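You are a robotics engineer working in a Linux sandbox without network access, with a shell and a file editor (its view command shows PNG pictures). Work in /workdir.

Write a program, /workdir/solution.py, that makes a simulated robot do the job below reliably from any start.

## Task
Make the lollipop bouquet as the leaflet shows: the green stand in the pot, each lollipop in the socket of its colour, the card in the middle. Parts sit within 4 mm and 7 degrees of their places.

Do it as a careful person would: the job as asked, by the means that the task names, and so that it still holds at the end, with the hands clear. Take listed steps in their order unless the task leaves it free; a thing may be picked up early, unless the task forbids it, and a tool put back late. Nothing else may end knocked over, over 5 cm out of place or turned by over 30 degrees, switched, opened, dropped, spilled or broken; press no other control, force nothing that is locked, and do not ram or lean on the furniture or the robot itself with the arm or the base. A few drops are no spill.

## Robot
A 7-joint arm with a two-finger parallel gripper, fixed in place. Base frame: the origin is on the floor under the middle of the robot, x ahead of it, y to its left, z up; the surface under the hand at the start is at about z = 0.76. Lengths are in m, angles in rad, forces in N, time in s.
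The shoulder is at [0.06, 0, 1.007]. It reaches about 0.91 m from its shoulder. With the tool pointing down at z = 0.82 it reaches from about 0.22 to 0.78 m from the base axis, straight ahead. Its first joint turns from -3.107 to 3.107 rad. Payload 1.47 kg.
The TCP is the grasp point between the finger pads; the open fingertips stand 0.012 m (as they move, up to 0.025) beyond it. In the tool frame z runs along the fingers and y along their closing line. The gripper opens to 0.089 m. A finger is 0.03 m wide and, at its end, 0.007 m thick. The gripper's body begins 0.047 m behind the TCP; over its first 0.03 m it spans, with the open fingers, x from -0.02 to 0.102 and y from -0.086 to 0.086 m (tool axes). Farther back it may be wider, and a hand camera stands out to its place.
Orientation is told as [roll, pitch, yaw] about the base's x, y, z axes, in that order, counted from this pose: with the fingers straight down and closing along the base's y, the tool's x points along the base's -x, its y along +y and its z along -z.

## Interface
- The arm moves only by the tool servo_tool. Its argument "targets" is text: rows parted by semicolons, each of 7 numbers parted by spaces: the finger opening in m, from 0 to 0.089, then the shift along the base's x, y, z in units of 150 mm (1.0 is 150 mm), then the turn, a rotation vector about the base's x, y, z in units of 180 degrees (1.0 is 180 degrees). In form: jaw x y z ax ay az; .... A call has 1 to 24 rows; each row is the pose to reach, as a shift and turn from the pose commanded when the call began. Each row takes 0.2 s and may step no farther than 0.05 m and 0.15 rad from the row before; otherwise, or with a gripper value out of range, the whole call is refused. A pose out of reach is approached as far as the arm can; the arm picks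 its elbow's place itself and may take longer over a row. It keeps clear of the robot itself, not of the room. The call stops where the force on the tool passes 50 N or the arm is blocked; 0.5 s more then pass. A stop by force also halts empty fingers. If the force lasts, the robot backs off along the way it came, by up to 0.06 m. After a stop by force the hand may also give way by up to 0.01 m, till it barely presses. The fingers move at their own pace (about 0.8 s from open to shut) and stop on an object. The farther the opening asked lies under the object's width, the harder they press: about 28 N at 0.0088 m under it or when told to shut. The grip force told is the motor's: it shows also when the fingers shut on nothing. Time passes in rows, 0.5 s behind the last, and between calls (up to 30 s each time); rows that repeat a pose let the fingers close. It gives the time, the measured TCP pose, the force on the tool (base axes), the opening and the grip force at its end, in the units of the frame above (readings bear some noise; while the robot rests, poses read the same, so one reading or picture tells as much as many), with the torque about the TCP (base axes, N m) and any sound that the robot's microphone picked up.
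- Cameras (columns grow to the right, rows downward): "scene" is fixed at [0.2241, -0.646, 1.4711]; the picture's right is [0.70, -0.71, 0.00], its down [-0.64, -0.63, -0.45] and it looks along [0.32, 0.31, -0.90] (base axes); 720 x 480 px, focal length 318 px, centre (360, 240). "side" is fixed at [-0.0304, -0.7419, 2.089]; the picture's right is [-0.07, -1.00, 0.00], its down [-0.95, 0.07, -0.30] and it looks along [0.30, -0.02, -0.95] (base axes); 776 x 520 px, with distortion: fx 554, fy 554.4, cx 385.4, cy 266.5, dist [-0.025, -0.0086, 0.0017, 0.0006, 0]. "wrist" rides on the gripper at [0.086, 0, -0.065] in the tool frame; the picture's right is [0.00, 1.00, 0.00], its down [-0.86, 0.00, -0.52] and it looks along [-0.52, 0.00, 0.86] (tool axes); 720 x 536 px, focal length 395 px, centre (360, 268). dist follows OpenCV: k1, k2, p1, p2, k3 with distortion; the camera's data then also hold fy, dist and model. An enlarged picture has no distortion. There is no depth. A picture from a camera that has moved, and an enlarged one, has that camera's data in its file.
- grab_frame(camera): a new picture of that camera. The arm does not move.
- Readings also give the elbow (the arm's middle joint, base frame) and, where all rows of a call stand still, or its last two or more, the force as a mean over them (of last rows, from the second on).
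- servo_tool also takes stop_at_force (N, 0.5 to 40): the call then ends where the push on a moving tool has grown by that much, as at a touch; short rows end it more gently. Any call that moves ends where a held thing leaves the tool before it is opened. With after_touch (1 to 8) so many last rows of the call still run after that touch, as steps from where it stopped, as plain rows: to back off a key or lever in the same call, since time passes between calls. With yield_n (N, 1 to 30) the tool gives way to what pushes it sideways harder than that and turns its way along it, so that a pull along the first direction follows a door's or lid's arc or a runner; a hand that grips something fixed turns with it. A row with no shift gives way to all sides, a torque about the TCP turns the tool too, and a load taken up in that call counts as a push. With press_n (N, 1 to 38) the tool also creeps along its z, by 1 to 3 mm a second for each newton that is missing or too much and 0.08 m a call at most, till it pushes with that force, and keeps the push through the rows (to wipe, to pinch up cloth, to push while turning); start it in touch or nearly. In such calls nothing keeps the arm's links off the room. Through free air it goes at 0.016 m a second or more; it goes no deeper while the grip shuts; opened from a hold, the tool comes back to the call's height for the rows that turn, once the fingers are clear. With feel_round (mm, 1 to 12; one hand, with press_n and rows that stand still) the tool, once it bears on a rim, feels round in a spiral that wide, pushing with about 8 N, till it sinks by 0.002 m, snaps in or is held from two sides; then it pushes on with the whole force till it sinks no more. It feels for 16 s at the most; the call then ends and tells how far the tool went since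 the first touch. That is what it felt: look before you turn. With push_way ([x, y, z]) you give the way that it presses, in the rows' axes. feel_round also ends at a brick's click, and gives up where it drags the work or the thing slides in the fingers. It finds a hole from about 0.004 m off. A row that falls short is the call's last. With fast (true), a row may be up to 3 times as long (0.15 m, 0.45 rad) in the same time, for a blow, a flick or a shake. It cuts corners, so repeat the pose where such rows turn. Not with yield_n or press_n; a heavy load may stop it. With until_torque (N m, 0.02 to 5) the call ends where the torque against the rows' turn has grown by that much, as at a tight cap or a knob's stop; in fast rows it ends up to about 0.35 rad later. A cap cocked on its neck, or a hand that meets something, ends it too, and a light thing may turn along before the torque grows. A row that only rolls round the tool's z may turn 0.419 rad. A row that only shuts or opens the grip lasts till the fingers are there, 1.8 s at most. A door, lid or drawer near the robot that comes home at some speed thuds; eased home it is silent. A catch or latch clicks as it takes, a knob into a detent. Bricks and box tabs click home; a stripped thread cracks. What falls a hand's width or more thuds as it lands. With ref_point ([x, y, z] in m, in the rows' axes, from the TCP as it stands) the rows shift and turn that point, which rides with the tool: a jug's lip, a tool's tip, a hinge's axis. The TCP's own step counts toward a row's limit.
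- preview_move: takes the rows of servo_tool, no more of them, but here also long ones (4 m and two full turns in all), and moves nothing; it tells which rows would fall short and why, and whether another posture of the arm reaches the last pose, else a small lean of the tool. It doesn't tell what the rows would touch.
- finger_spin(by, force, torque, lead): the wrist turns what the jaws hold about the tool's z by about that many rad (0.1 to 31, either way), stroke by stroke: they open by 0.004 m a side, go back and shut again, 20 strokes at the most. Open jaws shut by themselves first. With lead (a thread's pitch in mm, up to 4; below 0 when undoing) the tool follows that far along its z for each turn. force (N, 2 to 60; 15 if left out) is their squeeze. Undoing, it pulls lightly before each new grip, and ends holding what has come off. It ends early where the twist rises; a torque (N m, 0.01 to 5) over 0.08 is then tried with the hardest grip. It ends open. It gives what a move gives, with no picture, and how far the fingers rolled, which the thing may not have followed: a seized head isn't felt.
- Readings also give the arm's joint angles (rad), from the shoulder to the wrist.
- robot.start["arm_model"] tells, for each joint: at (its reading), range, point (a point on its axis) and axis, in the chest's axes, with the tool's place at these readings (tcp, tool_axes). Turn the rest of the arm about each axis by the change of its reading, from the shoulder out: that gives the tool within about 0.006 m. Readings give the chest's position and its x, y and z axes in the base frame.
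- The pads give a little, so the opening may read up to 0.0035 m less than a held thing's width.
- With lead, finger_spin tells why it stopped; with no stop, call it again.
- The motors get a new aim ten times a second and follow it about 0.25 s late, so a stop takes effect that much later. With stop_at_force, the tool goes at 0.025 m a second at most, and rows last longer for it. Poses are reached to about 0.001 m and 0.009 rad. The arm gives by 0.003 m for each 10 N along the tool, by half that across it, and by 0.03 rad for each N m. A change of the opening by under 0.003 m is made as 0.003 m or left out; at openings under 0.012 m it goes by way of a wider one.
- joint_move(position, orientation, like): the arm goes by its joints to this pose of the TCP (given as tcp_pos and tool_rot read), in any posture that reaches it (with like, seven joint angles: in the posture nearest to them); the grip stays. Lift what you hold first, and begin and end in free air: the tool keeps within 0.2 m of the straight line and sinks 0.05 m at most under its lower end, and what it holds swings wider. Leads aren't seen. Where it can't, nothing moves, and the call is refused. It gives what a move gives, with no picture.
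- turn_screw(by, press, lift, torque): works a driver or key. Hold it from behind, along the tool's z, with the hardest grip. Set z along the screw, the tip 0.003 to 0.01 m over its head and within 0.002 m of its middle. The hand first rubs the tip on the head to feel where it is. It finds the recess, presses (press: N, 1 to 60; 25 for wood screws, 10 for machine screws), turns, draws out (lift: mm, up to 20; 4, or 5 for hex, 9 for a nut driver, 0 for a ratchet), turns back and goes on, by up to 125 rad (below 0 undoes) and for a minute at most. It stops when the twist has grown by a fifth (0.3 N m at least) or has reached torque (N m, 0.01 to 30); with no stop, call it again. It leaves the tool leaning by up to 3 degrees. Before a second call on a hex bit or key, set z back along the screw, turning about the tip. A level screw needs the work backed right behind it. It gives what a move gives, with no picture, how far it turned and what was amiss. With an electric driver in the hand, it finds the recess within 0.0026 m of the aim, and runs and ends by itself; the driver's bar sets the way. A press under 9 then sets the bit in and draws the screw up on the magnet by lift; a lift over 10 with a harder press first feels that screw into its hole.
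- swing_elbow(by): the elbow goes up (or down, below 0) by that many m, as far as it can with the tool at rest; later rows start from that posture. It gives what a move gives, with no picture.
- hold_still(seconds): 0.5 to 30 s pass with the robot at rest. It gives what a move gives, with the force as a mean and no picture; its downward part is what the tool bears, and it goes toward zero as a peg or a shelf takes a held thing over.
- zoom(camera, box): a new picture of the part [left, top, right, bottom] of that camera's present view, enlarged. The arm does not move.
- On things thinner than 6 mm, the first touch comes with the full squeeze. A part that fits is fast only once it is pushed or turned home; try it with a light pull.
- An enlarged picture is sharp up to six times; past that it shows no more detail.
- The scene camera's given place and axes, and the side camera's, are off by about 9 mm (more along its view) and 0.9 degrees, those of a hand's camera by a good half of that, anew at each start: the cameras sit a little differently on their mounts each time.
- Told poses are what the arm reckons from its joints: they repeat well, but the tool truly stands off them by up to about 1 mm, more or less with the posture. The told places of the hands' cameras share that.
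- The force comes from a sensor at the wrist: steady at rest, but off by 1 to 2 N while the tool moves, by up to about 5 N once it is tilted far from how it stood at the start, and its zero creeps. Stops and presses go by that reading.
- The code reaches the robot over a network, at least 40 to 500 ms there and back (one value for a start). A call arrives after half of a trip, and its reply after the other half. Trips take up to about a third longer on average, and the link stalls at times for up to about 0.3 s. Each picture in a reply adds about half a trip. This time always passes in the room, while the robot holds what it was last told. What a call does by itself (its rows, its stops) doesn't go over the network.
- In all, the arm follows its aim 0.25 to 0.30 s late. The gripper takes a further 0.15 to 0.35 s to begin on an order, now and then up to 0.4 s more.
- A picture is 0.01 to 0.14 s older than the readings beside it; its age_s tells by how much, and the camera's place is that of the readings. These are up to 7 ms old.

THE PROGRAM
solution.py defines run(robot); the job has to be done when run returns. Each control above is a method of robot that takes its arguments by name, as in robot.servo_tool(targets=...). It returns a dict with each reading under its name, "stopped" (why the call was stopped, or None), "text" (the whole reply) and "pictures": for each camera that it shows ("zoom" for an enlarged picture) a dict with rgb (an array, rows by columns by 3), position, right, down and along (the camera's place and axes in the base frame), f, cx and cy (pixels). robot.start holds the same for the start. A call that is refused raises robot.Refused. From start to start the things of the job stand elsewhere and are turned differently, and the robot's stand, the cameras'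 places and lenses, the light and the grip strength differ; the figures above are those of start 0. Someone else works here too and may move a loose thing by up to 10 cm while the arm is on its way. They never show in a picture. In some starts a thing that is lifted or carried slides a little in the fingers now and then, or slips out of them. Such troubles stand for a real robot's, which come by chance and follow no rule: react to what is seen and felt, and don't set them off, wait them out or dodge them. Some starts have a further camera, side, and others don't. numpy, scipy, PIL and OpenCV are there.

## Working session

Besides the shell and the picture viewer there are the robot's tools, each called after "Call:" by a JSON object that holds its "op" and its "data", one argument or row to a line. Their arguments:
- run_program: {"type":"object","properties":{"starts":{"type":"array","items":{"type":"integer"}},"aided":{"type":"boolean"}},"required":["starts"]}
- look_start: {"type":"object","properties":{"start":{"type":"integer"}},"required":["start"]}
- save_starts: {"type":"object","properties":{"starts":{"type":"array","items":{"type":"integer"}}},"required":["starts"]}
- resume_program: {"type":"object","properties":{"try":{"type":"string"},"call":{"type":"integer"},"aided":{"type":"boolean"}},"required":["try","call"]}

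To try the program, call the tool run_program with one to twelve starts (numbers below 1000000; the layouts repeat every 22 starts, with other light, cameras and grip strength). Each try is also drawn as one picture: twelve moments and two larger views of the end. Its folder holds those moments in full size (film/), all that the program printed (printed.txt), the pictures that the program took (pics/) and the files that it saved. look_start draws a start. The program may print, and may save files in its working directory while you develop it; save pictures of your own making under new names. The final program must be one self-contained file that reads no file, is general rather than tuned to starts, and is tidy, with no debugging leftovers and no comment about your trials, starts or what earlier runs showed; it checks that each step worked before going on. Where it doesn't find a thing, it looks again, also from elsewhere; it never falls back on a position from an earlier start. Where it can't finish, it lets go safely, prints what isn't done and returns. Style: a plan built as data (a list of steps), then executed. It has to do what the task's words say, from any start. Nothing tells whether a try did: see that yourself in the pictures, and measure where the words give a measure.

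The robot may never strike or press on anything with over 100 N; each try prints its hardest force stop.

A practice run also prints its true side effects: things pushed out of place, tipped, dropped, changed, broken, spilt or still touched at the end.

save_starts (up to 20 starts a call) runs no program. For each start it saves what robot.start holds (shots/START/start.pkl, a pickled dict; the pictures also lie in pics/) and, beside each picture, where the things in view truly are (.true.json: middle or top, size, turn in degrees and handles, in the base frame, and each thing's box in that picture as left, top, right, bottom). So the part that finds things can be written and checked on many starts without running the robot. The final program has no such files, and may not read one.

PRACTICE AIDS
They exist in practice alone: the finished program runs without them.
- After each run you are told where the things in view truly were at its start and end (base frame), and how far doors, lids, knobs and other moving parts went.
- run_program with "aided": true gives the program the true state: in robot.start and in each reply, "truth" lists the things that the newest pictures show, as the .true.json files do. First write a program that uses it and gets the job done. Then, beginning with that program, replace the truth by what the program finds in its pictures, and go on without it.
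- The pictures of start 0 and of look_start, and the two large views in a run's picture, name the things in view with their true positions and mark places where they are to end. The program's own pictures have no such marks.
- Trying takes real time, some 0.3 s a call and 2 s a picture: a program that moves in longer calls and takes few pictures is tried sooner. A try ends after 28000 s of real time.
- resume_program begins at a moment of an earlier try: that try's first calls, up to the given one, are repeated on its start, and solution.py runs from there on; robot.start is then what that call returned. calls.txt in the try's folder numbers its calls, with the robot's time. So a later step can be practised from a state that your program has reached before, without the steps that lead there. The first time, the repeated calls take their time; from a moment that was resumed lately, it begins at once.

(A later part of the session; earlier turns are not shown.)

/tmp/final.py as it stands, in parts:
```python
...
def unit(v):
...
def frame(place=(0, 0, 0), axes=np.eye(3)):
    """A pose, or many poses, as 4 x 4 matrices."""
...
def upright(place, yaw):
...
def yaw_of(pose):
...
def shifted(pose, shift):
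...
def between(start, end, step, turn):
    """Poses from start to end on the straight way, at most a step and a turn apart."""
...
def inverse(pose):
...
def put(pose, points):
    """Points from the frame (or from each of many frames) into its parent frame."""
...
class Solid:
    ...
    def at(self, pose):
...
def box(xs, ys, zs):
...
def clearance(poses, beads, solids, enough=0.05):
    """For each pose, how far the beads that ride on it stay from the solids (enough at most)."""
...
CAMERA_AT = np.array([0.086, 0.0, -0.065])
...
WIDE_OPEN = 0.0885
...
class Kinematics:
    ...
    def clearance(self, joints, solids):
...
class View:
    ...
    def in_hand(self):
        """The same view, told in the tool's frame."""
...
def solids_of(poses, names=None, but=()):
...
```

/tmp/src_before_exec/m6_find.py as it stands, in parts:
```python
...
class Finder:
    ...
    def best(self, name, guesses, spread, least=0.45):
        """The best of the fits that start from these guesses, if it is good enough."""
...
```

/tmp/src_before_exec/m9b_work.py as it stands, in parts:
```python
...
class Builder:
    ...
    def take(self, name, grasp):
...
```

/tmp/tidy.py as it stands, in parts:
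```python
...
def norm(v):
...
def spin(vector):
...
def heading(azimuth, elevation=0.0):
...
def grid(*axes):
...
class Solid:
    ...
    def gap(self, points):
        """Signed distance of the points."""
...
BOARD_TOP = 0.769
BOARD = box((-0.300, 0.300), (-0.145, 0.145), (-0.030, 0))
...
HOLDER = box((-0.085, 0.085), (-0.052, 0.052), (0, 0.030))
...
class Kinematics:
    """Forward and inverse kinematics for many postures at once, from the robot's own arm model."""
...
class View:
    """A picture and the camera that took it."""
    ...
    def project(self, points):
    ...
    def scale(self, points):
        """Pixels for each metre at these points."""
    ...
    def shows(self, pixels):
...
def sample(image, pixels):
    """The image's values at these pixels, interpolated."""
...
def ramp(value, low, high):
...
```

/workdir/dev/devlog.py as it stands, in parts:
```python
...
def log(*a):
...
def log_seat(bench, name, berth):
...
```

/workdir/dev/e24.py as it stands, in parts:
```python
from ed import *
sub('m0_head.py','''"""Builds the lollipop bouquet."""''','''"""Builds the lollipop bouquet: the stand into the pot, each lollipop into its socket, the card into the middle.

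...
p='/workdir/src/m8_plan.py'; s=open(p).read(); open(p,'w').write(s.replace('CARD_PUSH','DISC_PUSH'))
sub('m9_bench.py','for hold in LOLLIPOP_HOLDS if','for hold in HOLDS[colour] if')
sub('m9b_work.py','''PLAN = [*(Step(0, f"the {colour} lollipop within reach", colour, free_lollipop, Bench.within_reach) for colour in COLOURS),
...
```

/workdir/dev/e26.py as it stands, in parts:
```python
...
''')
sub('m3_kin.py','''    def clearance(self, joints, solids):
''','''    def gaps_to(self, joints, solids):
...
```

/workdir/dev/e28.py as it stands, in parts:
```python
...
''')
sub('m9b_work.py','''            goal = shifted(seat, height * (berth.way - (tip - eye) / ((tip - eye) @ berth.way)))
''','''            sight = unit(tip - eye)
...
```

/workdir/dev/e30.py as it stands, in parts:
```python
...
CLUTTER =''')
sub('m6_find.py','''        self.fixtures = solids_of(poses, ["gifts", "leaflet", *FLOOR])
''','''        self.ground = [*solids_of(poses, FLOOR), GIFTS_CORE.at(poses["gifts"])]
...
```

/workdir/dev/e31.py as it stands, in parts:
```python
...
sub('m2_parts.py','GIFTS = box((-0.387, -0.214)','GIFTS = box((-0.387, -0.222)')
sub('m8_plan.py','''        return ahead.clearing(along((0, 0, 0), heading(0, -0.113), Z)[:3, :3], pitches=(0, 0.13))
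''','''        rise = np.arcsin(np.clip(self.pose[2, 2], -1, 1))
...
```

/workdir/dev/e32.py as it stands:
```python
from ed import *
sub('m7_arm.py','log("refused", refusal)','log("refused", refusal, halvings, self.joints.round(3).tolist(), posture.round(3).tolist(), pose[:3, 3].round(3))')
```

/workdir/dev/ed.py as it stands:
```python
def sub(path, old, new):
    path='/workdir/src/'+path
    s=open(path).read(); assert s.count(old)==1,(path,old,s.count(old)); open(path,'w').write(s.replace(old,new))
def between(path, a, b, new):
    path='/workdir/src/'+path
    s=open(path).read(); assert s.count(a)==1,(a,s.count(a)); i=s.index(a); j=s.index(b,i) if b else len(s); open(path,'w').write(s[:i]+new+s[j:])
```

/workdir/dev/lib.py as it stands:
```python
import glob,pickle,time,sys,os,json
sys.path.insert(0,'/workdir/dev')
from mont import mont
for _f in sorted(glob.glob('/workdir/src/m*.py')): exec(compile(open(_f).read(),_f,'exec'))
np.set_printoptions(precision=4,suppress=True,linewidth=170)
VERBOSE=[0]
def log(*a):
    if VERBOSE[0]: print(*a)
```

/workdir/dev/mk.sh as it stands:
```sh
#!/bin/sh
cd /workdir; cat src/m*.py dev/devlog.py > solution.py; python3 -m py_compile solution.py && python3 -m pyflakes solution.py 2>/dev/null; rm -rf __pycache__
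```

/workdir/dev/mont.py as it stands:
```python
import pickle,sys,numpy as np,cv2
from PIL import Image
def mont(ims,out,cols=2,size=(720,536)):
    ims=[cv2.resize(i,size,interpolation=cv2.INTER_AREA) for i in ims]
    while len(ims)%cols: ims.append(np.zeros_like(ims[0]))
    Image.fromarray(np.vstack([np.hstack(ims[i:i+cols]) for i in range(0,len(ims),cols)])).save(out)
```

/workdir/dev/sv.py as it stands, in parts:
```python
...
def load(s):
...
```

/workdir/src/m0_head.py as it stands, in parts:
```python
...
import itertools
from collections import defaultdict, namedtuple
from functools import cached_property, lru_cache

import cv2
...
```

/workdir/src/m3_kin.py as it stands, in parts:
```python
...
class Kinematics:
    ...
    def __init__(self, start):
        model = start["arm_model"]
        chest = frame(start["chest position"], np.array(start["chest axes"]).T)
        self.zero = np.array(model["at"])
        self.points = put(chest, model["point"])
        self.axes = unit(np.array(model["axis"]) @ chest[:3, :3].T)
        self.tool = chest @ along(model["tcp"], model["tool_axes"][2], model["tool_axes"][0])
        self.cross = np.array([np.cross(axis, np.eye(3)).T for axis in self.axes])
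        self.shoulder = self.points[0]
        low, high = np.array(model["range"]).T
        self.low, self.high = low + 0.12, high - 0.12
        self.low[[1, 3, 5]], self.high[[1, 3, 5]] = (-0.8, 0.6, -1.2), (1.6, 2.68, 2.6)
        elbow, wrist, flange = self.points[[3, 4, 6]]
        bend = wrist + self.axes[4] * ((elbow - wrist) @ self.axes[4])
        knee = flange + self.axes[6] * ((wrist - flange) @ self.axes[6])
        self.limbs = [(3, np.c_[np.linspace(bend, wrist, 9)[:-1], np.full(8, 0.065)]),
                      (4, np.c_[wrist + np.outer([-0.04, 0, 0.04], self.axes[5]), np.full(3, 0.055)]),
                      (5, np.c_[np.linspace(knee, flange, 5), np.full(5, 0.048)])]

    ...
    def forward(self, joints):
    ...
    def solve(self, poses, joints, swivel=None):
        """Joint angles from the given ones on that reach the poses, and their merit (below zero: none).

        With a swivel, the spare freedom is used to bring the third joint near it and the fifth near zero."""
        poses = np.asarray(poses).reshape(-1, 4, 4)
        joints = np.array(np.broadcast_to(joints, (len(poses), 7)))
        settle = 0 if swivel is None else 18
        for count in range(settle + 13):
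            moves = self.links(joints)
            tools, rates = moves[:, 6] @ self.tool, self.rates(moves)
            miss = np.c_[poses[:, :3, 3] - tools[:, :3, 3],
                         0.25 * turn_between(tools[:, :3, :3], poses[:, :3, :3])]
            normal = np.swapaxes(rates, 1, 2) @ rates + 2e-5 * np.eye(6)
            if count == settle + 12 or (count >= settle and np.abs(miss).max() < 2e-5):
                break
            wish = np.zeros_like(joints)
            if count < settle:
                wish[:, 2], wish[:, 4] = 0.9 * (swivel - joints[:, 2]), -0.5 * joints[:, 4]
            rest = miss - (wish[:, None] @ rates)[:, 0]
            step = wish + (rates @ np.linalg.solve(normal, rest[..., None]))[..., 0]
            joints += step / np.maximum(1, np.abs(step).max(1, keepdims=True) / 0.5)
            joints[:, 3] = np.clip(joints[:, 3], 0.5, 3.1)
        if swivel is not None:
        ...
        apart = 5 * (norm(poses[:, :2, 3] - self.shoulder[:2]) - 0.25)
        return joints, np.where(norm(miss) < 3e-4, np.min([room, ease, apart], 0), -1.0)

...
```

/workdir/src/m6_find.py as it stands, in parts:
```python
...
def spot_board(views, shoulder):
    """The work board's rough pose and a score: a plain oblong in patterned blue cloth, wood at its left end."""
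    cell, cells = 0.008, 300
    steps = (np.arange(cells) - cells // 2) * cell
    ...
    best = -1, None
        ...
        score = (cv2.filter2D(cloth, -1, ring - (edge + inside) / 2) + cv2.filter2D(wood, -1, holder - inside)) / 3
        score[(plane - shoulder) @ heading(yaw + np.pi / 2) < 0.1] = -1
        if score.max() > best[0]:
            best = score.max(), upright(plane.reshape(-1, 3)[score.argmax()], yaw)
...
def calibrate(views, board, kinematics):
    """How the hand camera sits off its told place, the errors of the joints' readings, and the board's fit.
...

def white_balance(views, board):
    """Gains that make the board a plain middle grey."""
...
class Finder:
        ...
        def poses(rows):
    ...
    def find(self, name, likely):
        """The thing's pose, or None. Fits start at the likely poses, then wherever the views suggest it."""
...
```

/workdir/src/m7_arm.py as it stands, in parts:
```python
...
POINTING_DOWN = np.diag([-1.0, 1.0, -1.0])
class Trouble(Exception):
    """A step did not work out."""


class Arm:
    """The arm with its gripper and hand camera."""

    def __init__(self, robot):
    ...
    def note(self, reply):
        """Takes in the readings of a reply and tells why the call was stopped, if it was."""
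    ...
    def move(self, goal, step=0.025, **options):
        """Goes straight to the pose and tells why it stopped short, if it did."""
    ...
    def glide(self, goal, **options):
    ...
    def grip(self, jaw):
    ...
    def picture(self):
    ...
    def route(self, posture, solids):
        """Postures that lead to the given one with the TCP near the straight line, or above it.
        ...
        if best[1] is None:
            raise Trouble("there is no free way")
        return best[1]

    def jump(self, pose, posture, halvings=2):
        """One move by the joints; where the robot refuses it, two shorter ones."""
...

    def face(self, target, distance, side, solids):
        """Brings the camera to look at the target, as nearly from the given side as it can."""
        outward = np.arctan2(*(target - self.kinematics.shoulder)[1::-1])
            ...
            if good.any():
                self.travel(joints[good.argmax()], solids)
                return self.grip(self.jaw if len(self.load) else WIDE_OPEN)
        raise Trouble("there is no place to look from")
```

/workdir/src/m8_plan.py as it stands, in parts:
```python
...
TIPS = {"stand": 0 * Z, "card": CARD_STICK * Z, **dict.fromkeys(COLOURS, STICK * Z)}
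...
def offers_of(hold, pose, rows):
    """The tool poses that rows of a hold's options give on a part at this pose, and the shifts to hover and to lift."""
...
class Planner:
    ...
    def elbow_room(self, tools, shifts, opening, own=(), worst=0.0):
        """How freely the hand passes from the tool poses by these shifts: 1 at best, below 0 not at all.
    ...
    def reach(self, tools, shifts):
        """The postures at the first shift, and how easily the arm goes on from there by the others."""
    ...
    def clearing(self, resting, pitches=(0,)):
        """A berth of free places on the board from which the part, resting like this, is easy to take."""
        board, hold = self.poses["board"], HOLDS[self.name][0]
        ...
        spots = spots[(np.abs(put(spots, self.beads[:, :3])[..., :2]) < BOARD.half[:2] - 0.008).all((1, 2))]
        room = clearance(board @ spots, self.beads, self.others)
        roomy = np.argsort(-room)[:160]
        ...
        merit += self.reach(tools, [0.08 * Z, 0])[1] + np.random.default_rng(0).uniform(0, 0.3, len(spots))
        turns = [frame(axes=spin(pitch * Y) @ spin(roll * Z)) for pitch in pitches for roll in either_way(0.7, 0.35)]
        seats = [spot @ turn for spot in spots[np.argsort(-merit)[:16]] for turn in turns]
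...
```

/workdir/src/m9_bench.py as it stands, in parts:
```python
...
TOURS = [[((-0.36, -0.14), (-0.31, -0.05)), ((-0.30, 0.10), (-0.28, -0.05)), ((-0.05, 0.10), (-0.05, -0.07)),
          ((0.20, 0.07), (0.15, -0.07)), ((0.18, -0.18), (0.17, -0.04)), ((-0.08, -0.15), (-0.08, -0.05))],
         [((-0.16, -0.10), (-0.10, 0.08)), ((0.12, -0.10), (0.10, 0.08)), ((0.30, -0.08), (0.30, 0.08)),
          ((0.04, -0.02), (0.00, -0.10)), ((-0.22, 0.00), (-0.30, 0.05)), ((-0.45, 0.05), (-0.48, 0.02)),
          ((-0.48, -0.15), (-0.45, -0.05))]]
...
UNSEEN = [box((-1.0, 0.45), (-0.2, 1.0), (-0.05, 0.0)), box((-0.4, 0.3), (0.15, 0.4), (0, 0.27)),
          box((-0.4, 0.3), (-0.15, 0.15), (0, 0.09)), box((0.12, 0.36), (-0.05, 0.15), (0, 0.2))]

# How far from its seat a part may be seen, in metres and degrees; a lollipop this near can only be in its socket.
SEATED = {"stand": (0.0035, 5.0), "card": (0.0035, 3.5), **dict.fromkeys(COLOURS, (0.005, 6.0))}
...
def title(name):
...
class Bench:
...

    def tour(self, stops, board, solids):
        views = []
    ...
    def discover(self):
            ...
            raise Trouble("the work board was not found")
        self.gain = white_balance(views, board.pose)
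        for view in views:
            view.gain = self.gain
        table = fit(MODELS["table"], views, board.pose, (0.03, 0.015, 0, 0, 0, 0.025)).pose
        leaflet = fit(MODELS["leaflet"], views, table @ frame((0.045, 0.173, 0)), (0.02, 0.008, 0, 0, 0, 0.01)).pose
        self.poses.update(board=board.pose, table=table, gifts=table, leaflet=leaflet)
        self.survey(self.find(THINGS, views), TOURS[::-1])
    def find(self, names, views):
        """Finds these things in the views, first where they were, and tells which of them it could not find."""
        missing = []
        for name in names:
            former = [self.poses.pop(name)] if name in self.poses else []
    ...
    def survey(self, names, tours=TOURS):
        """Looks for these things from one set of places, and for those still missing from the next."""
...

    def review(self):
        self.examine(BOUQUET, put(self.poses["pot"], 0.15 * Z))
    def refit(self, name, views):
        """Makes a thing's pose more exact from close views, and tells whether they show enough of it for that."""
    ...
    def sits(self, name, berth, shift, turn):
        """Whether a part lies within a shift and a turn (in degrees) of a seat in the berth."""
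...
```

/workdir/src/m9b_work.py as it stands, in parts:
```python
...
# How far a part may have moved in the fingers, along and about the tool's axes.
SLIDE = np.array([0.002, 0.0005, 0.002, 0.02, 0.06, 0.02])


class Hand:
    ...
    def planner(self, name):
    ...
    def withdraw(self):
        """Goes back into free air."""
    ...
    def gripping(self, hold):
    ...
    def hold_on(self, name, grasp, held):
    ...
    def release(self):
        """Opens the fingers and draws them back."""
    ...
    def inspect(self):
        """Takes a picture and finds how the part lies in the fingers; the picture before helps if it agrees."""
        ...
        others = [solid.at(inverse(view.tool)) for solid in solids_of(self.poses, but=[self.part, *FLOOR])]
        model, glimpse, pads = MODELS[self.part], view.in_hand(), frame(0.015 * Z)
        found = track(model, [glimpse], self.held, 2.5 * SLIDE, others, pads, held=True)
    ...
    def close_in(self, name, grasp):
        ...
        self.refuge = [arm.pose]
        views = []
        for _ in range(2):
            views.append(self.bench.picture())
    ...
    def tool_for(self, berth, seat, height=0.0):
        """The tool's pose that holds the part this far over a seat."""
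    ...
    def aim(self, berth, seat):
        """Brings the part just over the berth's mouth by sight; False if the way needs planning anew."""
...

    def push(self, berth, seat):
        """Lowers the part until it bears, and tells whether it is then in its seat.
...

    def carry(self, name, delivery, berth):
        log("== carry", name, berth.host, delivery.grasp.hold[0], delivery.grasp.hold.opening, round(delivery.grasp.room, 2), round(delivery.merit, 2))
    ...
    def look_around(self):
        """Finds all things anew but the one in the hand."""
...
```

Call:
{"op": "save_starts", "data": {
  "starts": [1026,1027,1028,1029,1030,1031,1032,1033,1034,1035,1036,1037,1038,1039,1040,1041,1042,1043,1044,1045]
}}

```text
shots/1026: start.pkl, pics/000_scene.true.json, pics/000_wrist.true.json, pics/000_side.true.json
shots/1027: start.pkl, pics/000_scene.true.json, pics/000_wrist.true.json, pics/000_side.true.json
shots/1028: start.pkl, pics/000_scene.true.json, pics/000_wrist.true.json, pics/000_side.true.json
shots/1029: start.pkl, pics/000_scene.true.json, pics/000_wrist.true.json, pics/000_side.true.json
shots/1030: start.pkl, pics/000_scene.true.json, pics/000_wrist.true.json, pics/000_side.true.json
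shots/1031: start.pkl, pics/000_scene.true.json, pics/000_wrist.true.json, pics/000_side.true.json
shots/1032: start.pkl, pics/000_scene.true.json, pics/000_wrist.true.json, pics/000_side.true.json
shots/1033: start.pkl, pics/000_scene.true.json, pics/000_wrist.true.json, pics/000_side.true.json
shots/1034: start.pkl, pics/000_scene.true.json, pics/000_wrist.true.json, pics/000_side.true.json
shots/1035: start.pkl, pics/000_scene.true.json, pics/000_wrist.true.json, pics/000_side.true.json
shots/1036: start.pkl, pics/000_scene.true.json, pics/000_wrist.true.json, pics/000_side.true.json
shots/1037: start.pkl, pics/000_scene.true.json, pics/000_wrist.true.json, pics/000_side.true.json
shots/1038: start.pkl, pics/000_scene.true.json, pics/000_wrist.true.json, pics/000_side.true.json
shots/1039: start.pkl, pics/000_scene.true.json, pics/000_wrist.true.json, pics/000_side.true.json
shots/1040: start.pkl, pics/000_scene.true.json, pics/000_wrist.true.json, pics/000_side.true.json
shots/1041: start.pkl, pics/000_scene.true.json, pics/000_wrist.true.json, pics/000_side.true.json
shots/1042: start.pkl, pics/000_scene.true.json, pics/000_wrist.true.json, pics/000_side.true.json
shots/1043: start.pkl, pics/000_scene.true.json, pics/000_wrist.true.json, pics/000_side.true.json
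shots/1044: start.pkl, pics/000_scene.true.json, pics/000_wrist.true.json, pics/000_side.true.json
shots/1045: start.pkl, pics/000_scene.true.json, pics/000_wrist.true.json, pics/000_side.true.json
```

```bash
cd /workdir; cat > dev/s6.py <<'E'
import sys; sys.path.insert(0,'/workdir/dev')
from lib import *
TRUE={0:(.4,-.527),1:(.364,-.562),2:(.4,-.527),3:(.364,-.562),4:(.47,-.527),5:(.322,-.605),6:(.41,-.505),7:(.294,-.562),8:(.364,-.491),9:(.527,.187),10:(.4,-.527),11:(.435,-.491),12:(.329,-.456),13:(.435,-.491),14:(.294,-.562),15:(.294,-.491),16:(.4,-.456),17:(.294,-.491),18:(.435,-.491),19:(.329,-.527),20:(.329,-.527),21:(.329,-.527)}
def maps(views, shoulder):
    cell, cells = 0.008, 300
    steps = (np.arange(cells) - cells // 2) * cell
    plane = grid(steps, steps, [BOARD_TOP]).reshape(cells, cells, 3)
    total, weight = np.zeros((cells, cells, 2)), np.full((cells, cells, 1), 1e-3)
    for view in views:
        red, _, blue = np.moveaxis(cv2.GaussianBlur(view.smooth, (0, 0), 1.5) + 4, -1, 0)
        blueness = (blue - red) / (blue + red)
        clues = np.dstack([2 * ramp(blueness, 0.08, 0.25) - 1, ramp(-blueness, 0.12, 0.25)])
        pixels = view.project(plane)
        shown = (view.shows(pixels) & (view.scale(plane) < 2000))[..., None]
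        total += sample(clues, pixels) * shown
        weight += shown
    cloth, wood = np.moveaxis(total / weight, -1, 0).astype(np.float32)
    patch = grid(steps[105:196], steps[105:196], [0]).reshape(91, 91, 3)
    out=[]
    for yaw in np.radians(np.arange(0, 360, 3.0)):
        spots = patch @ spin(yaw * Z)
        beyond = (np.abs(spots[..., :2]) - BOARD.half[:2]).max(-1)
        masks = [(beyond > 0) & (beyond < 0.035), (beyond < 0) & (beyond > -0.035), beyond < 0,
                 HOLDER.gap(spots + [0.19, 0, 0.01]) < 0]
        ring, edge, inside, holder = (np.float32(mask / mask.sum()) for mask in masks)
        score = (cv2.filter2D(cloth, -1, ring - (edge + inside) / 2) + cv2.filter2D(wood, -1, holder - inside)) / 3
        score[(plane - shoulder) @ heading(yaw + np.pi / 2) < 0.25] = -1
        score[norm((plane-shoulder)[...,:2])>0.85]=-1
        out.append(score)
    return plane,np.array(out)
if __name__=='__main__':
  for s in sorted(map(int,os.listdir('/workdir/shots'))):
    st=pickle.load(open(f'/workdir/shots/{s}/start.pkl','rb'))
    k=Kinematics(st); row=[]
    for cams in (('scene','wrist','side'),('scene','wrist')):
        plane,S=maps([View(st['pictures'][c]) for c in cams],k.shoulder)
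        d=norm(plane[...,:2]-TRUE[s%22]); yaw=np.arange(0,360,3.); ty=315 if s%22==9 else 225
        near=(d<0.035)[None]&(np.abs(yaw-ty)<6)[:,None,None]
        far=(d>0.15)[None]|(np.abs(yaw-ty)>25)[:,None,None]
        row+=[round(float(S[near].max()),2),round(float(S[far].max()),2),'' if S[near].max()>=S.max() else 'WRONG']
    print(s,*row,end=' | ')
E
python3 dev/s6.py
```

```text
0 0.54 0.32  0.53 0.31  | 1 0.42 0.32  0.43 0.32  | 2 0.43 0.29  0.44 0.28  | 3 0.5 0.29  0.51 0.3  | 4 0.37 0.26  0.43 0.32  | 5 0.56 0.29  0.54 0.28  | 6 0.5 0.3  0.51 0.31  | 7 0.46 0.3  0.46 0.31  | 8 0.43 0.3  0.4 0.29  | 9 0.42 0.28  0.4 0.27  | 10 0.48 0.32  0.52 0.32  | 11 0.42 0.29  0.41 0.3  | 12 0.41 0.29  0.44 0.3  | 13 0.41 0.28  0.41 0.33  | 14 0.52 0.3  0.5 0.29  | 15 0.46 0.26  0.46 0.29  | 16 0.3 0.26  0.27 0.23  | 17 0.44 0.29  0.44 0.28  | 18 0.41 0.31  0.42 0.32  | 19 0.37 0.28  0.39 0.28  | 20 0.41 0.28  0.4 0.28  | 21 0.36 0.26  0.37 0.26  | 97 0.42 0.26  0.42 0.25  | 1006 0.52 0.26  0.5 0.27  | 1007 0.44 0.29  0.46 0.29  | 1008 0.45 0.31  0.44 0.3  | 1009 0.36 0.26  0.38 0.27  | 1010 0.37 0.27  0.36 0.28  | 1011 0.36 0.26  0.36 0.28  | 1012 0.44 0.28  0.47 0.31  | 1013 0.52 0.34  0.52 0.31  | 1014 0.46 0.3  0.46 0.31  | 1015 0.37 0.28  0.41 0.29  | 1016 0.45 0.31  0.44 0.32  | 1017 0.43 0.3  0.48 0.34  | 1018 0.46 0.29  0.44 0.29  | 1019 0.37 0.27  0.41 0.33  | 1020 0.42 0.29  0.43 0.29  | 1021 0.48 0.29  0.48 0.29  | 1022 0.53 0.32  0.51 0.29  | 1023 0.46 0.29  0.47 0.3  | 1024 0.44 0.3  0.43 0.29  | 1025 0.38 0.29  0.39 0.29  | 1026 0.45 0.27  0.46 0.27  | 1027 0.52 0.3  0.5 0.3  | 1028 0.4 0.25  0.42 0.26  | 1029 0.49 0.3  0.48 0.3  | 1030 0.4 0.29  0.39 0.29  | 1031 0.38 0.28  0.39 0.29  | 1032 0.42 0.29  0.41 0.29  | 1033 0.37 0.29  0.46 0.32  | 1034 0.51 0.3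  0.53 0.29  | 1035 0.43 0.32  0.46 0.32  | 1036 0.45 0.31  0.49 0.32  | 1037 0.37 0.28  0.4 0.31  | 1038 0.47 0.33  0.47 0.31  | 1039 0.44 0.28  0.46 0.29  | 1040 0.49 0.3  0.5 0.33  | 1041 0.46 0.27  0.43 0.27  | 1042 0.47 0.29  0.53 0.3  | 1043 0.45 0.29  0.46 0.29  | 1044 0.54 0.32  0.55 0.32  | 1045 0.46 0.31  0.46 0.32  | 
```

```bash
cd /workdir; cat > dev/s7.py <<'E'
import sys; sys.path.insert(0,'/workdir/dev')
from lib import *
from s6 import TRUE
cell, cells = 0.008, 260
steps = (np.arange(cells) - cells // 2) * cell
plane = grid(steps, steps, [BOARD_TOP]).reshape(cells, cells, 3)
def clues(views):
    total, weight = np.zeros((cells, cells, 2)), np.full((cells, cells, 1), 1e-3)
    for view in views:
        red, _, blue = np.moveaxis(cv2.GaussianBlur(view.smooth, (0, 0), 1.5) + 4, -1, 0)
        blueness = (blue - red) / (blue + red)
        clues = np.dstack([2 * ramp(blueness, 0.08, 0.25) - 1, ramp(-blueness, 0.12, 0.25)])
        pixels = view.project(plane)
        shown = (view.shows(pixels) & (view.scale(plane) < 2000))[..., None]
        total += sample(clues, pixels) * shown
        weight += shown
    return np.moveaxis(total / weight, -1, 0).astype(np.float32)
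patch = plane[85:176,85:176]*[1,1,0]
res={}
for s in sorted(map(int,os.listdir('/workdir/shots'))):
    st=pickle.load(open(f'/workdir/shots/{s}/start.pkl','rb'))
    k=Kinematics(st)
    for cams in (('scene','wrist','side'),('scene','wrist')):
        cloth,wood=clues([View(st['pictures'][c]) for c in cams]); F=[]
        yaws=np.arange(0,360,3.)
        for yaw in np.radians(yaws):
            spots = patch @ spin(yaw * Z); x,y=spots[...,0],spots[...,1]
            beyond = (np.abs(spots[..., :2]) - BOARD.half[:2]).max(-1)
            ring=(beyond > 0) & (beyond < 0.035); edge=(beyond < 0) & (beyond > -0.035)
            mean=lambda im,m: cv2.filter2D(im,-1,np.float32(m/m.sum()))
            inside=mean(cloth,beyond<0)
            sides=[mean(cloth,ring&m)-mean(cloth,edge&m) for m in (y<-0.11,y>0.11,x<-0.265,x>0.265)]
            w=mean(wood,HOLDER.gap(spots + [0.19, 0, 0.01]) < 0)-mean(wood,beyond<0)
            f=np.array([mean(cloth,ring),mean(cloth,edge),inside,w,*sides])
            ok=((plane - k.shoulder) @ heading(yaw + np.pi / 2) > 0.25)&(norm((plane-k.shoulder)[...,:2])<0.85)
            d=norm(plane[...,:2]-TRUE[s%22]); ty=315 if s%22==9 else 225
            near=(d<0.035)&(abs(np.degrees(yaw)-ty)<6); far=(d>0.1)|(abs(np.degrees(yaw)-ty)>15)
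            base=(f[0]-(f[1]+f[2])/2+f[3])/3
            keep=ok&(base>0.08)
            F.append(np.c_[f[:,keep].T,near[keep],far[keep]].astype(np.float32))
        res[s,len(cams)]=np.vstack(F)
pickle.dump(res,open('/tmp/spot.pkl','wb'))
E
time python3 dev/s7.py; cat > dev/s8.py <<'E'
import pickle,numpy as np
R=pickle.load(open('/tmp/spot.pkl','rb'))
def ev(name,fn):
    m=[];t=[];fa=[]
    for key,F in R.items():
        sc=fn(*F[:,:8].T); a,b=sc[F[:,8]>0].max(),sc[F[:,9]>0].max(); m.append((a-b)/a); t.append(a); fa.append(b)
    o=np.argsort(m)[:4]; print(name,'margin',np.round(np.array(m)[o],2),[list(R)[i] for i in o],'median',round(np.median(m),2),'true min',round(min(t),2),'false max',round(max(fa),2))
ev('base',lambda r,e,i,w,f,b,l,g:(r-(e+i)/2+w)/3)
ev('min3',lambda r,e,i,w,f,b,l,g:(r-(e+i)/2+w+np.minimum(np.minimum(f,l),g))/3)
ev('minfb',lambda r,e,i,w,f,b,l,g:(r-(e+i)/2+w+np.minimum(f,b))/3)
ev('minlg',lambda r,e,i,w,f,b,l,g:(r-(e+i)/2+w+np.minimum(l,g))/3)
ev('min4',lambda r,e,i,w,f,b,l,g:(r-(e+i)/2+w+np.min([f,b,l,g],0))/3)
ev('sum4',lambda r,e,i,w,f,b,l,g:(f+b+l+g)/4+w/2)
ev('clip4',lambda r,e,i,w,f,b,l,g:np.clip([f,b,l,g,w],-1,0.5).mean(0))
ev('sqrt4',lambda r,e,i,w,f,b,l,g:np.sqrt(np.clip([f,b,l,g,w],0,2)).mean(0))
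ev('tanh',lambda r,e,i,w,f,b,l,g:np.tanh(2*np.array([f,b,l,g,w])).mean(0))
E
python3 dev/s8.py
```

```text
base margin [0.15 0.16 0.16 0.16] [(1037, 2), (1010, 2), (1033, 3), (1019, 2)] median 0.27 true min 0.27 false max 0.38
min3 margin [0.15 0.2  0.24 0.24] [(1010, 2), (1037, 2), (13, 2), (1019, 2)] median 0.36 true min 0.35 false max 0.49
minfb margin [0.11 0.16 0.16 0.17] [(1019, 2), (1, 3), (1010, 2), (1, 2)] median 0.35 true min 0.31 false max 0.5
minlg margin [0.03 0.07 0.14 0.16] [(16, 2), (1010, 2), (1011, 2), (1033, 3)] median 0.31 true min 0.35 false max 0.59
min4 margin [0.11 0.16 0.16 0.17] [(1019, 2), (1, 3), (1010, 2), (1, 2)] median 0.36 true min 0.31 false max 0.47
sum4 margin [0.05 0.08 0.17 0.22] [(16, 2), (1010, 2), (1019, 2), (13, 2)] median 0.33 true min 0.53 false max 0.84
clip4 margin [-0.12  0.05  0.11  0.11] [(16, 2), (1010, 2), (5, 2), (5, 3)] median 0.24 true min 0.3 false max 0.45
sqrt4 margin [-0.06  0.04  0.1   0.11] [(16, 2), (1010, 2), (1019, 2), (21, 2)] median 0.24 true min 0.54 false max 0.72
tanh margin [-0.1   0.05  0.11  0.12] [(16, 2), (1010, 2), (1019, 2), (21, 2)] median 0.26 true min 0.52 false max 0.75
real	9m22.676s
user	9m21.476s
sys	0m1.264s
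```

```bash
cd /workdir/dev; cat > e33.py <<'E'
from ed import *
sub('m0_head.py','from collections import defaultdict, namedtuple\n','from collections import defaultdict, namedtuple\nfrom contextlib import suppress\n')
sub('m3_kin.py','(-0.8, 0.6, -1.2), (1.6, 2.68, 2.6)\n','(-0.5, 0.6, -1.2), (1.6, 2.68, 2.6)\n        self.barred = np.zeros((0, 7))\n')
sub('m3_kin.py','''        return joints, np.where(norm(miss) < 3e-4, np.min([room, ease, apart], 0), -1.0)''',
'''        allowed = 5 * (norm(joints[:, None, :4] - self.barred[:, :4]).min(1, initial=9) - 0.2)
        return joints, np.where(norm(miss) < 3e-4, np.min([room, ease, apart, allowed], 0), -1.0)''')
sub('m7_arm.py','''    """A step did not work out."""
''','''    """A step did not work out."""


class NoWay(Trouble):
    """The arm cannot get to a posture."""
''')
sub('m7_arm.py','raise Trouble("there is no free way")','raise NoWay("there is no free way")')
between('m7_arm.py','    def jump(self','    def face(self','''    def jump(self, posture, halvings=2):
        """One move by the joints, or two shorter ones where the robot refuses it; False if it refuses those too."""
        pose = self.kinematics.forward(posture)[0]
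        rpy = Rotation.from_matrix(pose[:3, :3] @ POINTING_DOWN).as_euler("xyz")
        try:
            reply = self.robot.joint_move(position=pose[:3, 3].tolist(), orientation=rpy.tolist(),
                                          like=posture.tolist())
        except self.robot.Refused:
            log("refused", halvings, self.joints.round(3).tolist(), posture.round(3).tolist(), pose[:3, 3].round(3))
            return halvings > 0 and all(self.jump(stop, halvings - 1) for stop in ((self.joints + posture) / 2, posture))
        if self.note(reply):
            raise Trouble("a move was stopped")
        log("jump off by", np.abs(self.joints - posture).max().round(2), (self.joints - posture).round(2) if np.abs(self.joints - posture).max() > .1 else "")
        return True

    def travel(self, posture, solids):
        """Goes to the posture through free air. Postures that the robot refuses are barred from later plans."""
        for stop in self.route(posture, solids):
            if not self.jump(stop):
                self.kinematics.barred = np.vstack([self.kinematics.barred, stop])
                raise NoWay("the robot refuses the move")

''')
sub('m7_arm.py','''        """Brings the camera to look at the target, as nearly from the given side as it can."""''','''        """Brings the camera to look at the target, as nearly from the given side as it can; False if it cannot."""''')
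sub('m7_arm.py','''                self.travel(joints[good.argmax()], solids)
                return self.grip(self.jaw if len(self.load) else WIDE_OPEN)
        raise Trouble("there is no place to look from")
''','''                with suppress(NoWay):
                    self.travel(joints[good.argmax()], solids)
                    self.grip(self.jaw if len(self.load) else WIDE_OPEN)
                    return True
        return False
''')
sub('m6_find.py','''rough pose and a score: a plain oblong in patterned blue cloth, wood at its left end."""''','''rough pose: a plain oblong within reach, in patterned blue cloth, with wood at its left end."""''')
sub('m6_find.py','''        score[(plane - shoulder) @ heading(yaw + np.pi / 2) < 0.1] = -1
''','''        score[((plane - shoulder) @ heading(yaw + np.pi / 2) < 0.25) | (norm(plane - shoulder) > 0.88)] = -1
''')
sub('m6_find.py','''yaw)
    return best
''','''yaw)
    return best[1]
''')
between('m9_bench.py','    def tour(self','        self.gain = white_balance','''    def look(self, sights, solids):
        """Pictures of targets, each from a distance and a side, as far as the arm gets there."""
        views = []
        for target, distance, side in sights:
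            if self.arm.face(target, distance, side, solids):
                views.append(self.picture())
                views[-1].load = self.arm.load
        return views

    def tour(self, stops, board, solids):
        ends = [put(board, [[*eye, 0.38], [*target, 0]]) for eye, target in stops]
        return self.look([(target, norm(eye - target), eye - target) for eye, target in ends],
                         solids + [solid.at(board) for solid in UNSEEN])

    def find_board(self):
        """The board's pose and views of it, which also tell how the hand camera sits."""
        arm = self.arm
        seen = [View(picture) for picture in arm.robot.start["pictures"].values()]
        for _ in range(3):
            board = spot_board(seen, arm.kinematics.shoulder)
            views = self.tour(TOURS[0], board, [])
            if len(views) > 2:
                arm.mount, arm.errors, board = calibrate(views, board, arm.kinematics)
                log("calibrated", round(board.support, 2), (arm.errors * 1e3).round(1), len(views))
                if board.support > 0.5:
                    return board.pose, views
            seen += views + self.look(LOOKS_ALL_ROUND, [UNKNOWN])
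        raise Trouble("the work board was not found")

    def discover(self):
        """Finds the workplace and the things on it."""
        board, views = self.find_board()
''')
sub('m9_bench.py','white_balance(views, board.pose)','white_balance(views, board)')
sub('m9_bench.py','views, board.pose, (0.03','views, board, (0.03')
sub('m9_bench.py','update(board=board.pose,','update(board=board,')
sub('m9_bench.py','''        missing = []
''','''        if not views:
            raise Trouble("there is no place to look from")
        missing = []
''')
between('m9_bench.py','''        views = []
        for side in (heading(-2.4''','    def review','''        sides = np.array([heading(-2.4, 0.8), heading(-0.7, 0.8), Z]) @ self.poses["board"][:3, :3].T
        self.survey(self.find(names, self.look([(middle, 0.26, side) for side in sides], solids_of(self.poses))))

''')
sub('m9_bench.py','''# How far from its seat''','''# Where the arm looks, and what it keeps clear of, in the base frame, while it does not know where the board is.
LOOKS_ALL_ROUND = [(0.62 * heading(azimuth) + BOARD_TOP * Z, 0.48, heading(azimuth + np.pi, 1.15))
                   for azimuth in np.radians(range(-100, 101, 40))]
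UNKNOWN = box((-1.0, 1.0), (-1.0, 1.0), (0, BOARD_TOP + 0.27))

# How far from its seat''')
sub('m9b_work.py','''SLIDE = np.array([0.002, 0.0005, 0.002, 0.02, 0.06, 0.02])
''','''SLIDE = np.array([0.002, 0.0005, 0.002, 0.02, 0.06, 0.02])
PADS = 0.015 * Z
''')
sub('m9b_work.py','view.in_hand(), frame(0.015 * Z)','view.in_hand(), frame(PADS)')
between('m9b_work.py','    def push(self','    def carry(self','''    def mend_hold(self, berth, seat):
        """Finds how the part has swung in the fingers from where its tip bears on the mouth; False if it does not.

        The camera tells the tip's line of sight, and the touch tells how far along that line it is."""
        host, tip = inverse(self.arm.pose) @ self.poses[berth.host], put(self.held, TIPS[self.part])
        way, sight = host[:3, :3] @ berth.way, unit(tip - CAMERA_AT)
        height = (put(host @ seat, TIPS[self.part]) - tip) @ way - berth.depth
        if abs(height) > 0.007:
            return False
        felt = tip + height * sight / max(sight @ way, 0.35)
        swung = frame(PADS, spin(np.cross(unit(tip - PADS), unit(felt - PADS)))) @ shifted(self.held, -PADS)
        log("mend", round(height * 1e3, 1), ((felt - tip) * 1e3).round(1))
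        self.hold_on(self.part, self.grasp, shifted(swung, felt - put(swung, TIPS[self.part])))
        return True

    def push(self, berth, seat):
        """Lowers the part until it bears, and tells whether it is then in its seat."""
        for _ in range(3):
            self.arm.move(self.tool_for(berth, seat, -0.002), step=0.002, stop_at_force=6)
            log("push", self.part, "short", round((self.tool_for(berth, seat)[:3, 3] - self.arm.pose[:3, 3]) @ self.poses[berth.host][:3, :3] @ berth.way * 1e3, 1))
            if not berth.depth:
                self.hold_on(self.part, self.grasp, self.held)
                return self.bench.sits(self.part, berth, 0.012, 20)
            self.glimpse = None
            self.bench.refit(berth.host, [self.inspect()])
            log_seat(self.bench, self.part, berth)
            if self.bench.sits(self.part, berth, 0.0045, 6):
                return True
            if not self.mend_hold(berth, seat):
                break
            self.arm.glide(self.tool_for(berth, seat, berth.depth + 0.004), step=0.002, stop_at_force=5)
        return False

    def bring(self, berth):
        """Puts the held part into the berth."""
        name = self.part
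        for _ in range(5):
            self.withdraw()
            self.hold_on(name, self.grasp, self.held)
            delivery = self.planner(name).delivery([self.grasp._replace(tool=self.arm.pose)], berth)
            if not delivery:
                raise Trouble(f"{title(name)} cannot be brought to its place as it is held")
            try:
                self.travel(delivery.posture)
                if self.aim(berth, delivery.seat) and self.push(berth, delivery.seat):
                    return self.release()
            except NoWay:
                continue
            except Lost:
                if not self.gripping(self.grasp.hold):
                    raise
                self.look_around()
        raise Trouble(f"{title(name)} does not go in")

''')
between('m8_plan.py','        room = clearance(board @ spots','        turns = [frame','''        merit = clearance(board @ spots, self.beads, self.others) / 0.05 + 6 * np.minimum(spots[:, 1, 3] + 0.02, 0)
        merit += np.random.default_rng(0).uniform(0, 0.3, len(spots))
        roomy = np.argsort(-merit)[:160]
        spots, merit = spots[roomy], merit[roomy]
        tools = board @ spots @ inverse(resting) @ offers_of(hold, resting, grid(*hold.options)[:1]).tools[0]
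        merit += self.elbow_room(tools, [0, 0.04 * Z], hold.opening) + self.reach(tools, [0.08 * Z, 0])[1]
''')
sub('m8_plan.py','"""A berth of free places on the board from which the part, resting like this, is easy to take."""','"""A berth of free places on the board, off the table\'s edge, where the part rests like this and is easy to take."""')
E
python3 e33.py; cd ..; sh dev/mk.sh; awk 'length>120 && !/log\(/' src/*.py; grep -n "\.face(" src/*.py; cat dev/final.py | head -60
```

```text
            return halvings > 0 and all(self.jump(stop, halvings - 1) for stop in ((self.joints + posture) / 2, posture))
        """A berth of free places on the board, off the table's edge, where the part rests like this and is easy to take."""
src/m9_bench.py:57:            if self.arm.face(target, distance, side, solids):
src/m9b_work.py:374:        hand.arm.face(hand.poses["pot"][:3, 3], 0.48, Z, solids_of(hand.poses))
"""Builds the tidy solution: the sources without their logging lines."""
import ast,glob,re,sys,collections
text=''.join(open(f).read() for f in sorted(glob.glob('/workdir/src/m*.py')))
lines=[l for l in text.split('\n') if not re.match(r'\s*log(_view|_seat)?\(',l)]
text='\n'.join(lines); tree=ast.parse(text)
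assert not re.search(r'\blog\b|traceback|log_',text)
open(sys.argv[1],'w').write(text)
for i,l in enumerate(lines,1):
    if len(l)>120: print('long',i,len(l),l.strip()[:70])
    if l!=l.rstrip(): print('trail',i)
words=collections.Counter(re.findall(r'\w+',text))
for n in ast.walk(tree):
    names=[n.name] if isinstance(n,(ast.FunctionDef,ast.ClassDef)) else [n.id] if isinstance(n,ast.Name) and isinstance(n.ctx,ast.Store) else [n.attr] if isinstance(n,ast.Attribute) and isinstance(n.ctx,ast.Store) else [n.asname or n.name] if isinstance(n,ast.alias) else []
    for m in names:
        if words[m]<2 and not m.startswith('_'): print('unused',m)
for f in ast.walk(tree):
    if isinstance(f,ast.FunctionDef):
        load={n.id for n in ast.walk(f) if isinstance(n,ast.Name) and isinstance(n.ctx,ast.Load)}
        for m in {n.id for n in ast.walk(f) if isinstance(n,ast.Name) and isinstance(n.ctx,ast.Store)}|{a.arg for a in f.args.args}:
            if m not in load and m not in('_','self'): print('unused local',f.name,m)
import builtins
defined={n.id for n in ast.walk(tree) if isinstance(n,ast.Name) and isinstance(n.ctx,ast.Store)}|{n.name for n in ast.walk(tree) if isinstance(n,(ast.FunctionDef,ast.ClassDef,ast.ExceptHandler))}|{n.arg for n in ast.walk(tree) if isinstance(n,ast.arg)}|{n.asname or n.name for n in ast.walk(tree) if isinstance(n,ast.alias)}|set(dir(builtins))
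print('undefined',{n.id for n in ast.walk(tree) if isinstance(n,ast.Name)}-defined, len(lines),'lines')
```

```bash
cd /workdir/dev; cat > e34.py <<'E'
from ed import *
sub('m7_arm.py','''            return halvings > 0 and all(self.jump(stop, halvings - 1) for stop in ((self.joints + posture) / 2, posture))
''','''            halfway = (self.joints + posture) / 2
            return halvings > 0 and self.jump(halfway, halvings - 1) and self.jump(posture, halvings - 1)
''')
sub('m8_plan.py',"on the board, off the table's edge, where the part rests like this and is easy to take.","on the board, off the table's edge, where the part, resting so, is easy to take.")
E
python3 e34.py; cd ..; cat > dev/hook_spot.py <<'E'

_spot, _n = spot_board, []
def spot_board(views, shoulder):
    _n.append(1)
    b = _spot(views, shoulder)
    log('spot', b[:2, 3], np.degrees(yaw_of(b)))
    return upright((0.55, 0.25, BOARD_TOP), -1.0) if len(_n) == 1 else b
def execute(plan, hand):
    log('poses', list(hand.poses))
E
cat src/m*.py dev/devlog.py dev/hook_spot.py > solution.py; python3 dev/final.py /tmp/x.py
```

```text
unused run
unused local insert_card _tries
unused local turn_card _tries
undefined set() 2052 lines
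```

Call:
{"op": "run_program", "data": {
  "starts": [16]
}}

```text
start 16: the program ran to its end; ended at 104 s after 56 calls; force stops 0; side effects: none; picture: runs/038_start16/film.png
truly, at the start (base frame, m): pink flower pot middle [0.453, -0.479, 0.802], turned 149.0 degrees; green stand middle [0.18, -0.646, 0.801], turned -137.0 degrees; red lollipop middle [0.411, -0.395, 0.778], turned 82.0 degrees; yellow lollipop middle [0.618, -0.173, 0.769], turned 73.0 degrees; blue lollipop middle [0.434, -0.293, 0.795], turned -92.0 degrees; orange lollipop middle [0.311, -0.51, 0.778], turned 92.0 degrees; purple lollipop middle [0.305, -0.367, 0.776], turned -14.0 degrees; round greeting card middle [0.273, -0.67, 0.867], turned -135.0 degrees; card holder middle [0.272, -0.668, 0.784], turned -135.0 degrees
truly, at the end (base frame, m): pink flower pot middle [0.453, -0.479, 0.802], turned 149.0 degrees; green stand middle [0.18, -0.646, 0.801], turned -137.0 degrees; red lollipop middle [0.411, -0.395, 0.778], turned 82.0 degrees; yellow lollipop middle [0.618, -0.173, 0.769], turned 73.0 degrees; blue lollipop middle [0.434, -0.293, 0.795], turned -92.0 degrees; orange lollipop middle [0.311, -0.51, 0.778], turned 92.0 degrees; purple lollipop middle [0.305, -0.367, 0.776], turned -14.0 degrees; round greeting card middle [0.273, -0.67, 0.867], turned -135.0 degrees; grey work board middle [0.4, -0.456, 0.764], turned -135.0 degrees; lollipop holder middle [0.534, -0.322, 0.784], turned -135.0 degrees; leaflet middle [0.585, -0.663, 0.893], turned -136.0 degrees
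Not done: the green stand in the pot; the red lollipop in its socket; the yellow lollipop in its socket; the blue lollipop in its socket; the orange lollipop in its socket; the purple lollipop in its socket; the card in the middle; the card facing the red lollipop.
```

```bash
cd /workdir; grep "spot\|calibrated\|picture\|refused\|poses\|^found" runs/038_start16/log.txt | cut -c1-160 | tr '\n' ';'; sh dev/mk.sh
```

```text
spot [ 0.4   -0.464] -136.0;  picture 0;  picture 1;  picture 2;  picture 3;  picture 4;  picture 5;calibrated 0.16 [ 0.   2.3  0.6  1.3  1.  -2.5  0. ] 6;  picture 6;  picture 7;  picture 8;  picture 9;  picture 10;  picture 11;spot [ 0.4   -0.456] -136.0;  picture 12;  picture 13;  picture 14;  picture 15;  picture 16;  picture 17;calibrated 0.89 [ 0.  -0.5  1.   0.2 -0.3  0.5  0. ] 6;found holder [-190.    -0.1   -0.1];found card holder [239.8  60.   -0.2];found pot [-21.   53.9  -0. ];found stand [288.9 -21.    0.2];found card [241.6  62.7 160.3];found red [-76.8   5.7  14.9];found yellow [-390.5  -13.3    6.5];found blue [-159.9  -51.3   44.4];found orange [65.4  8.1 14.7];found purple [  45.  -104.9   14.6];poses ['board', 'table', 'gifts', 'leaflet', 'holder', 'card holder', 'pot', 'stand', 'card', 'red', 'yellow', 'blue', 'orange', 'purple'];
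```

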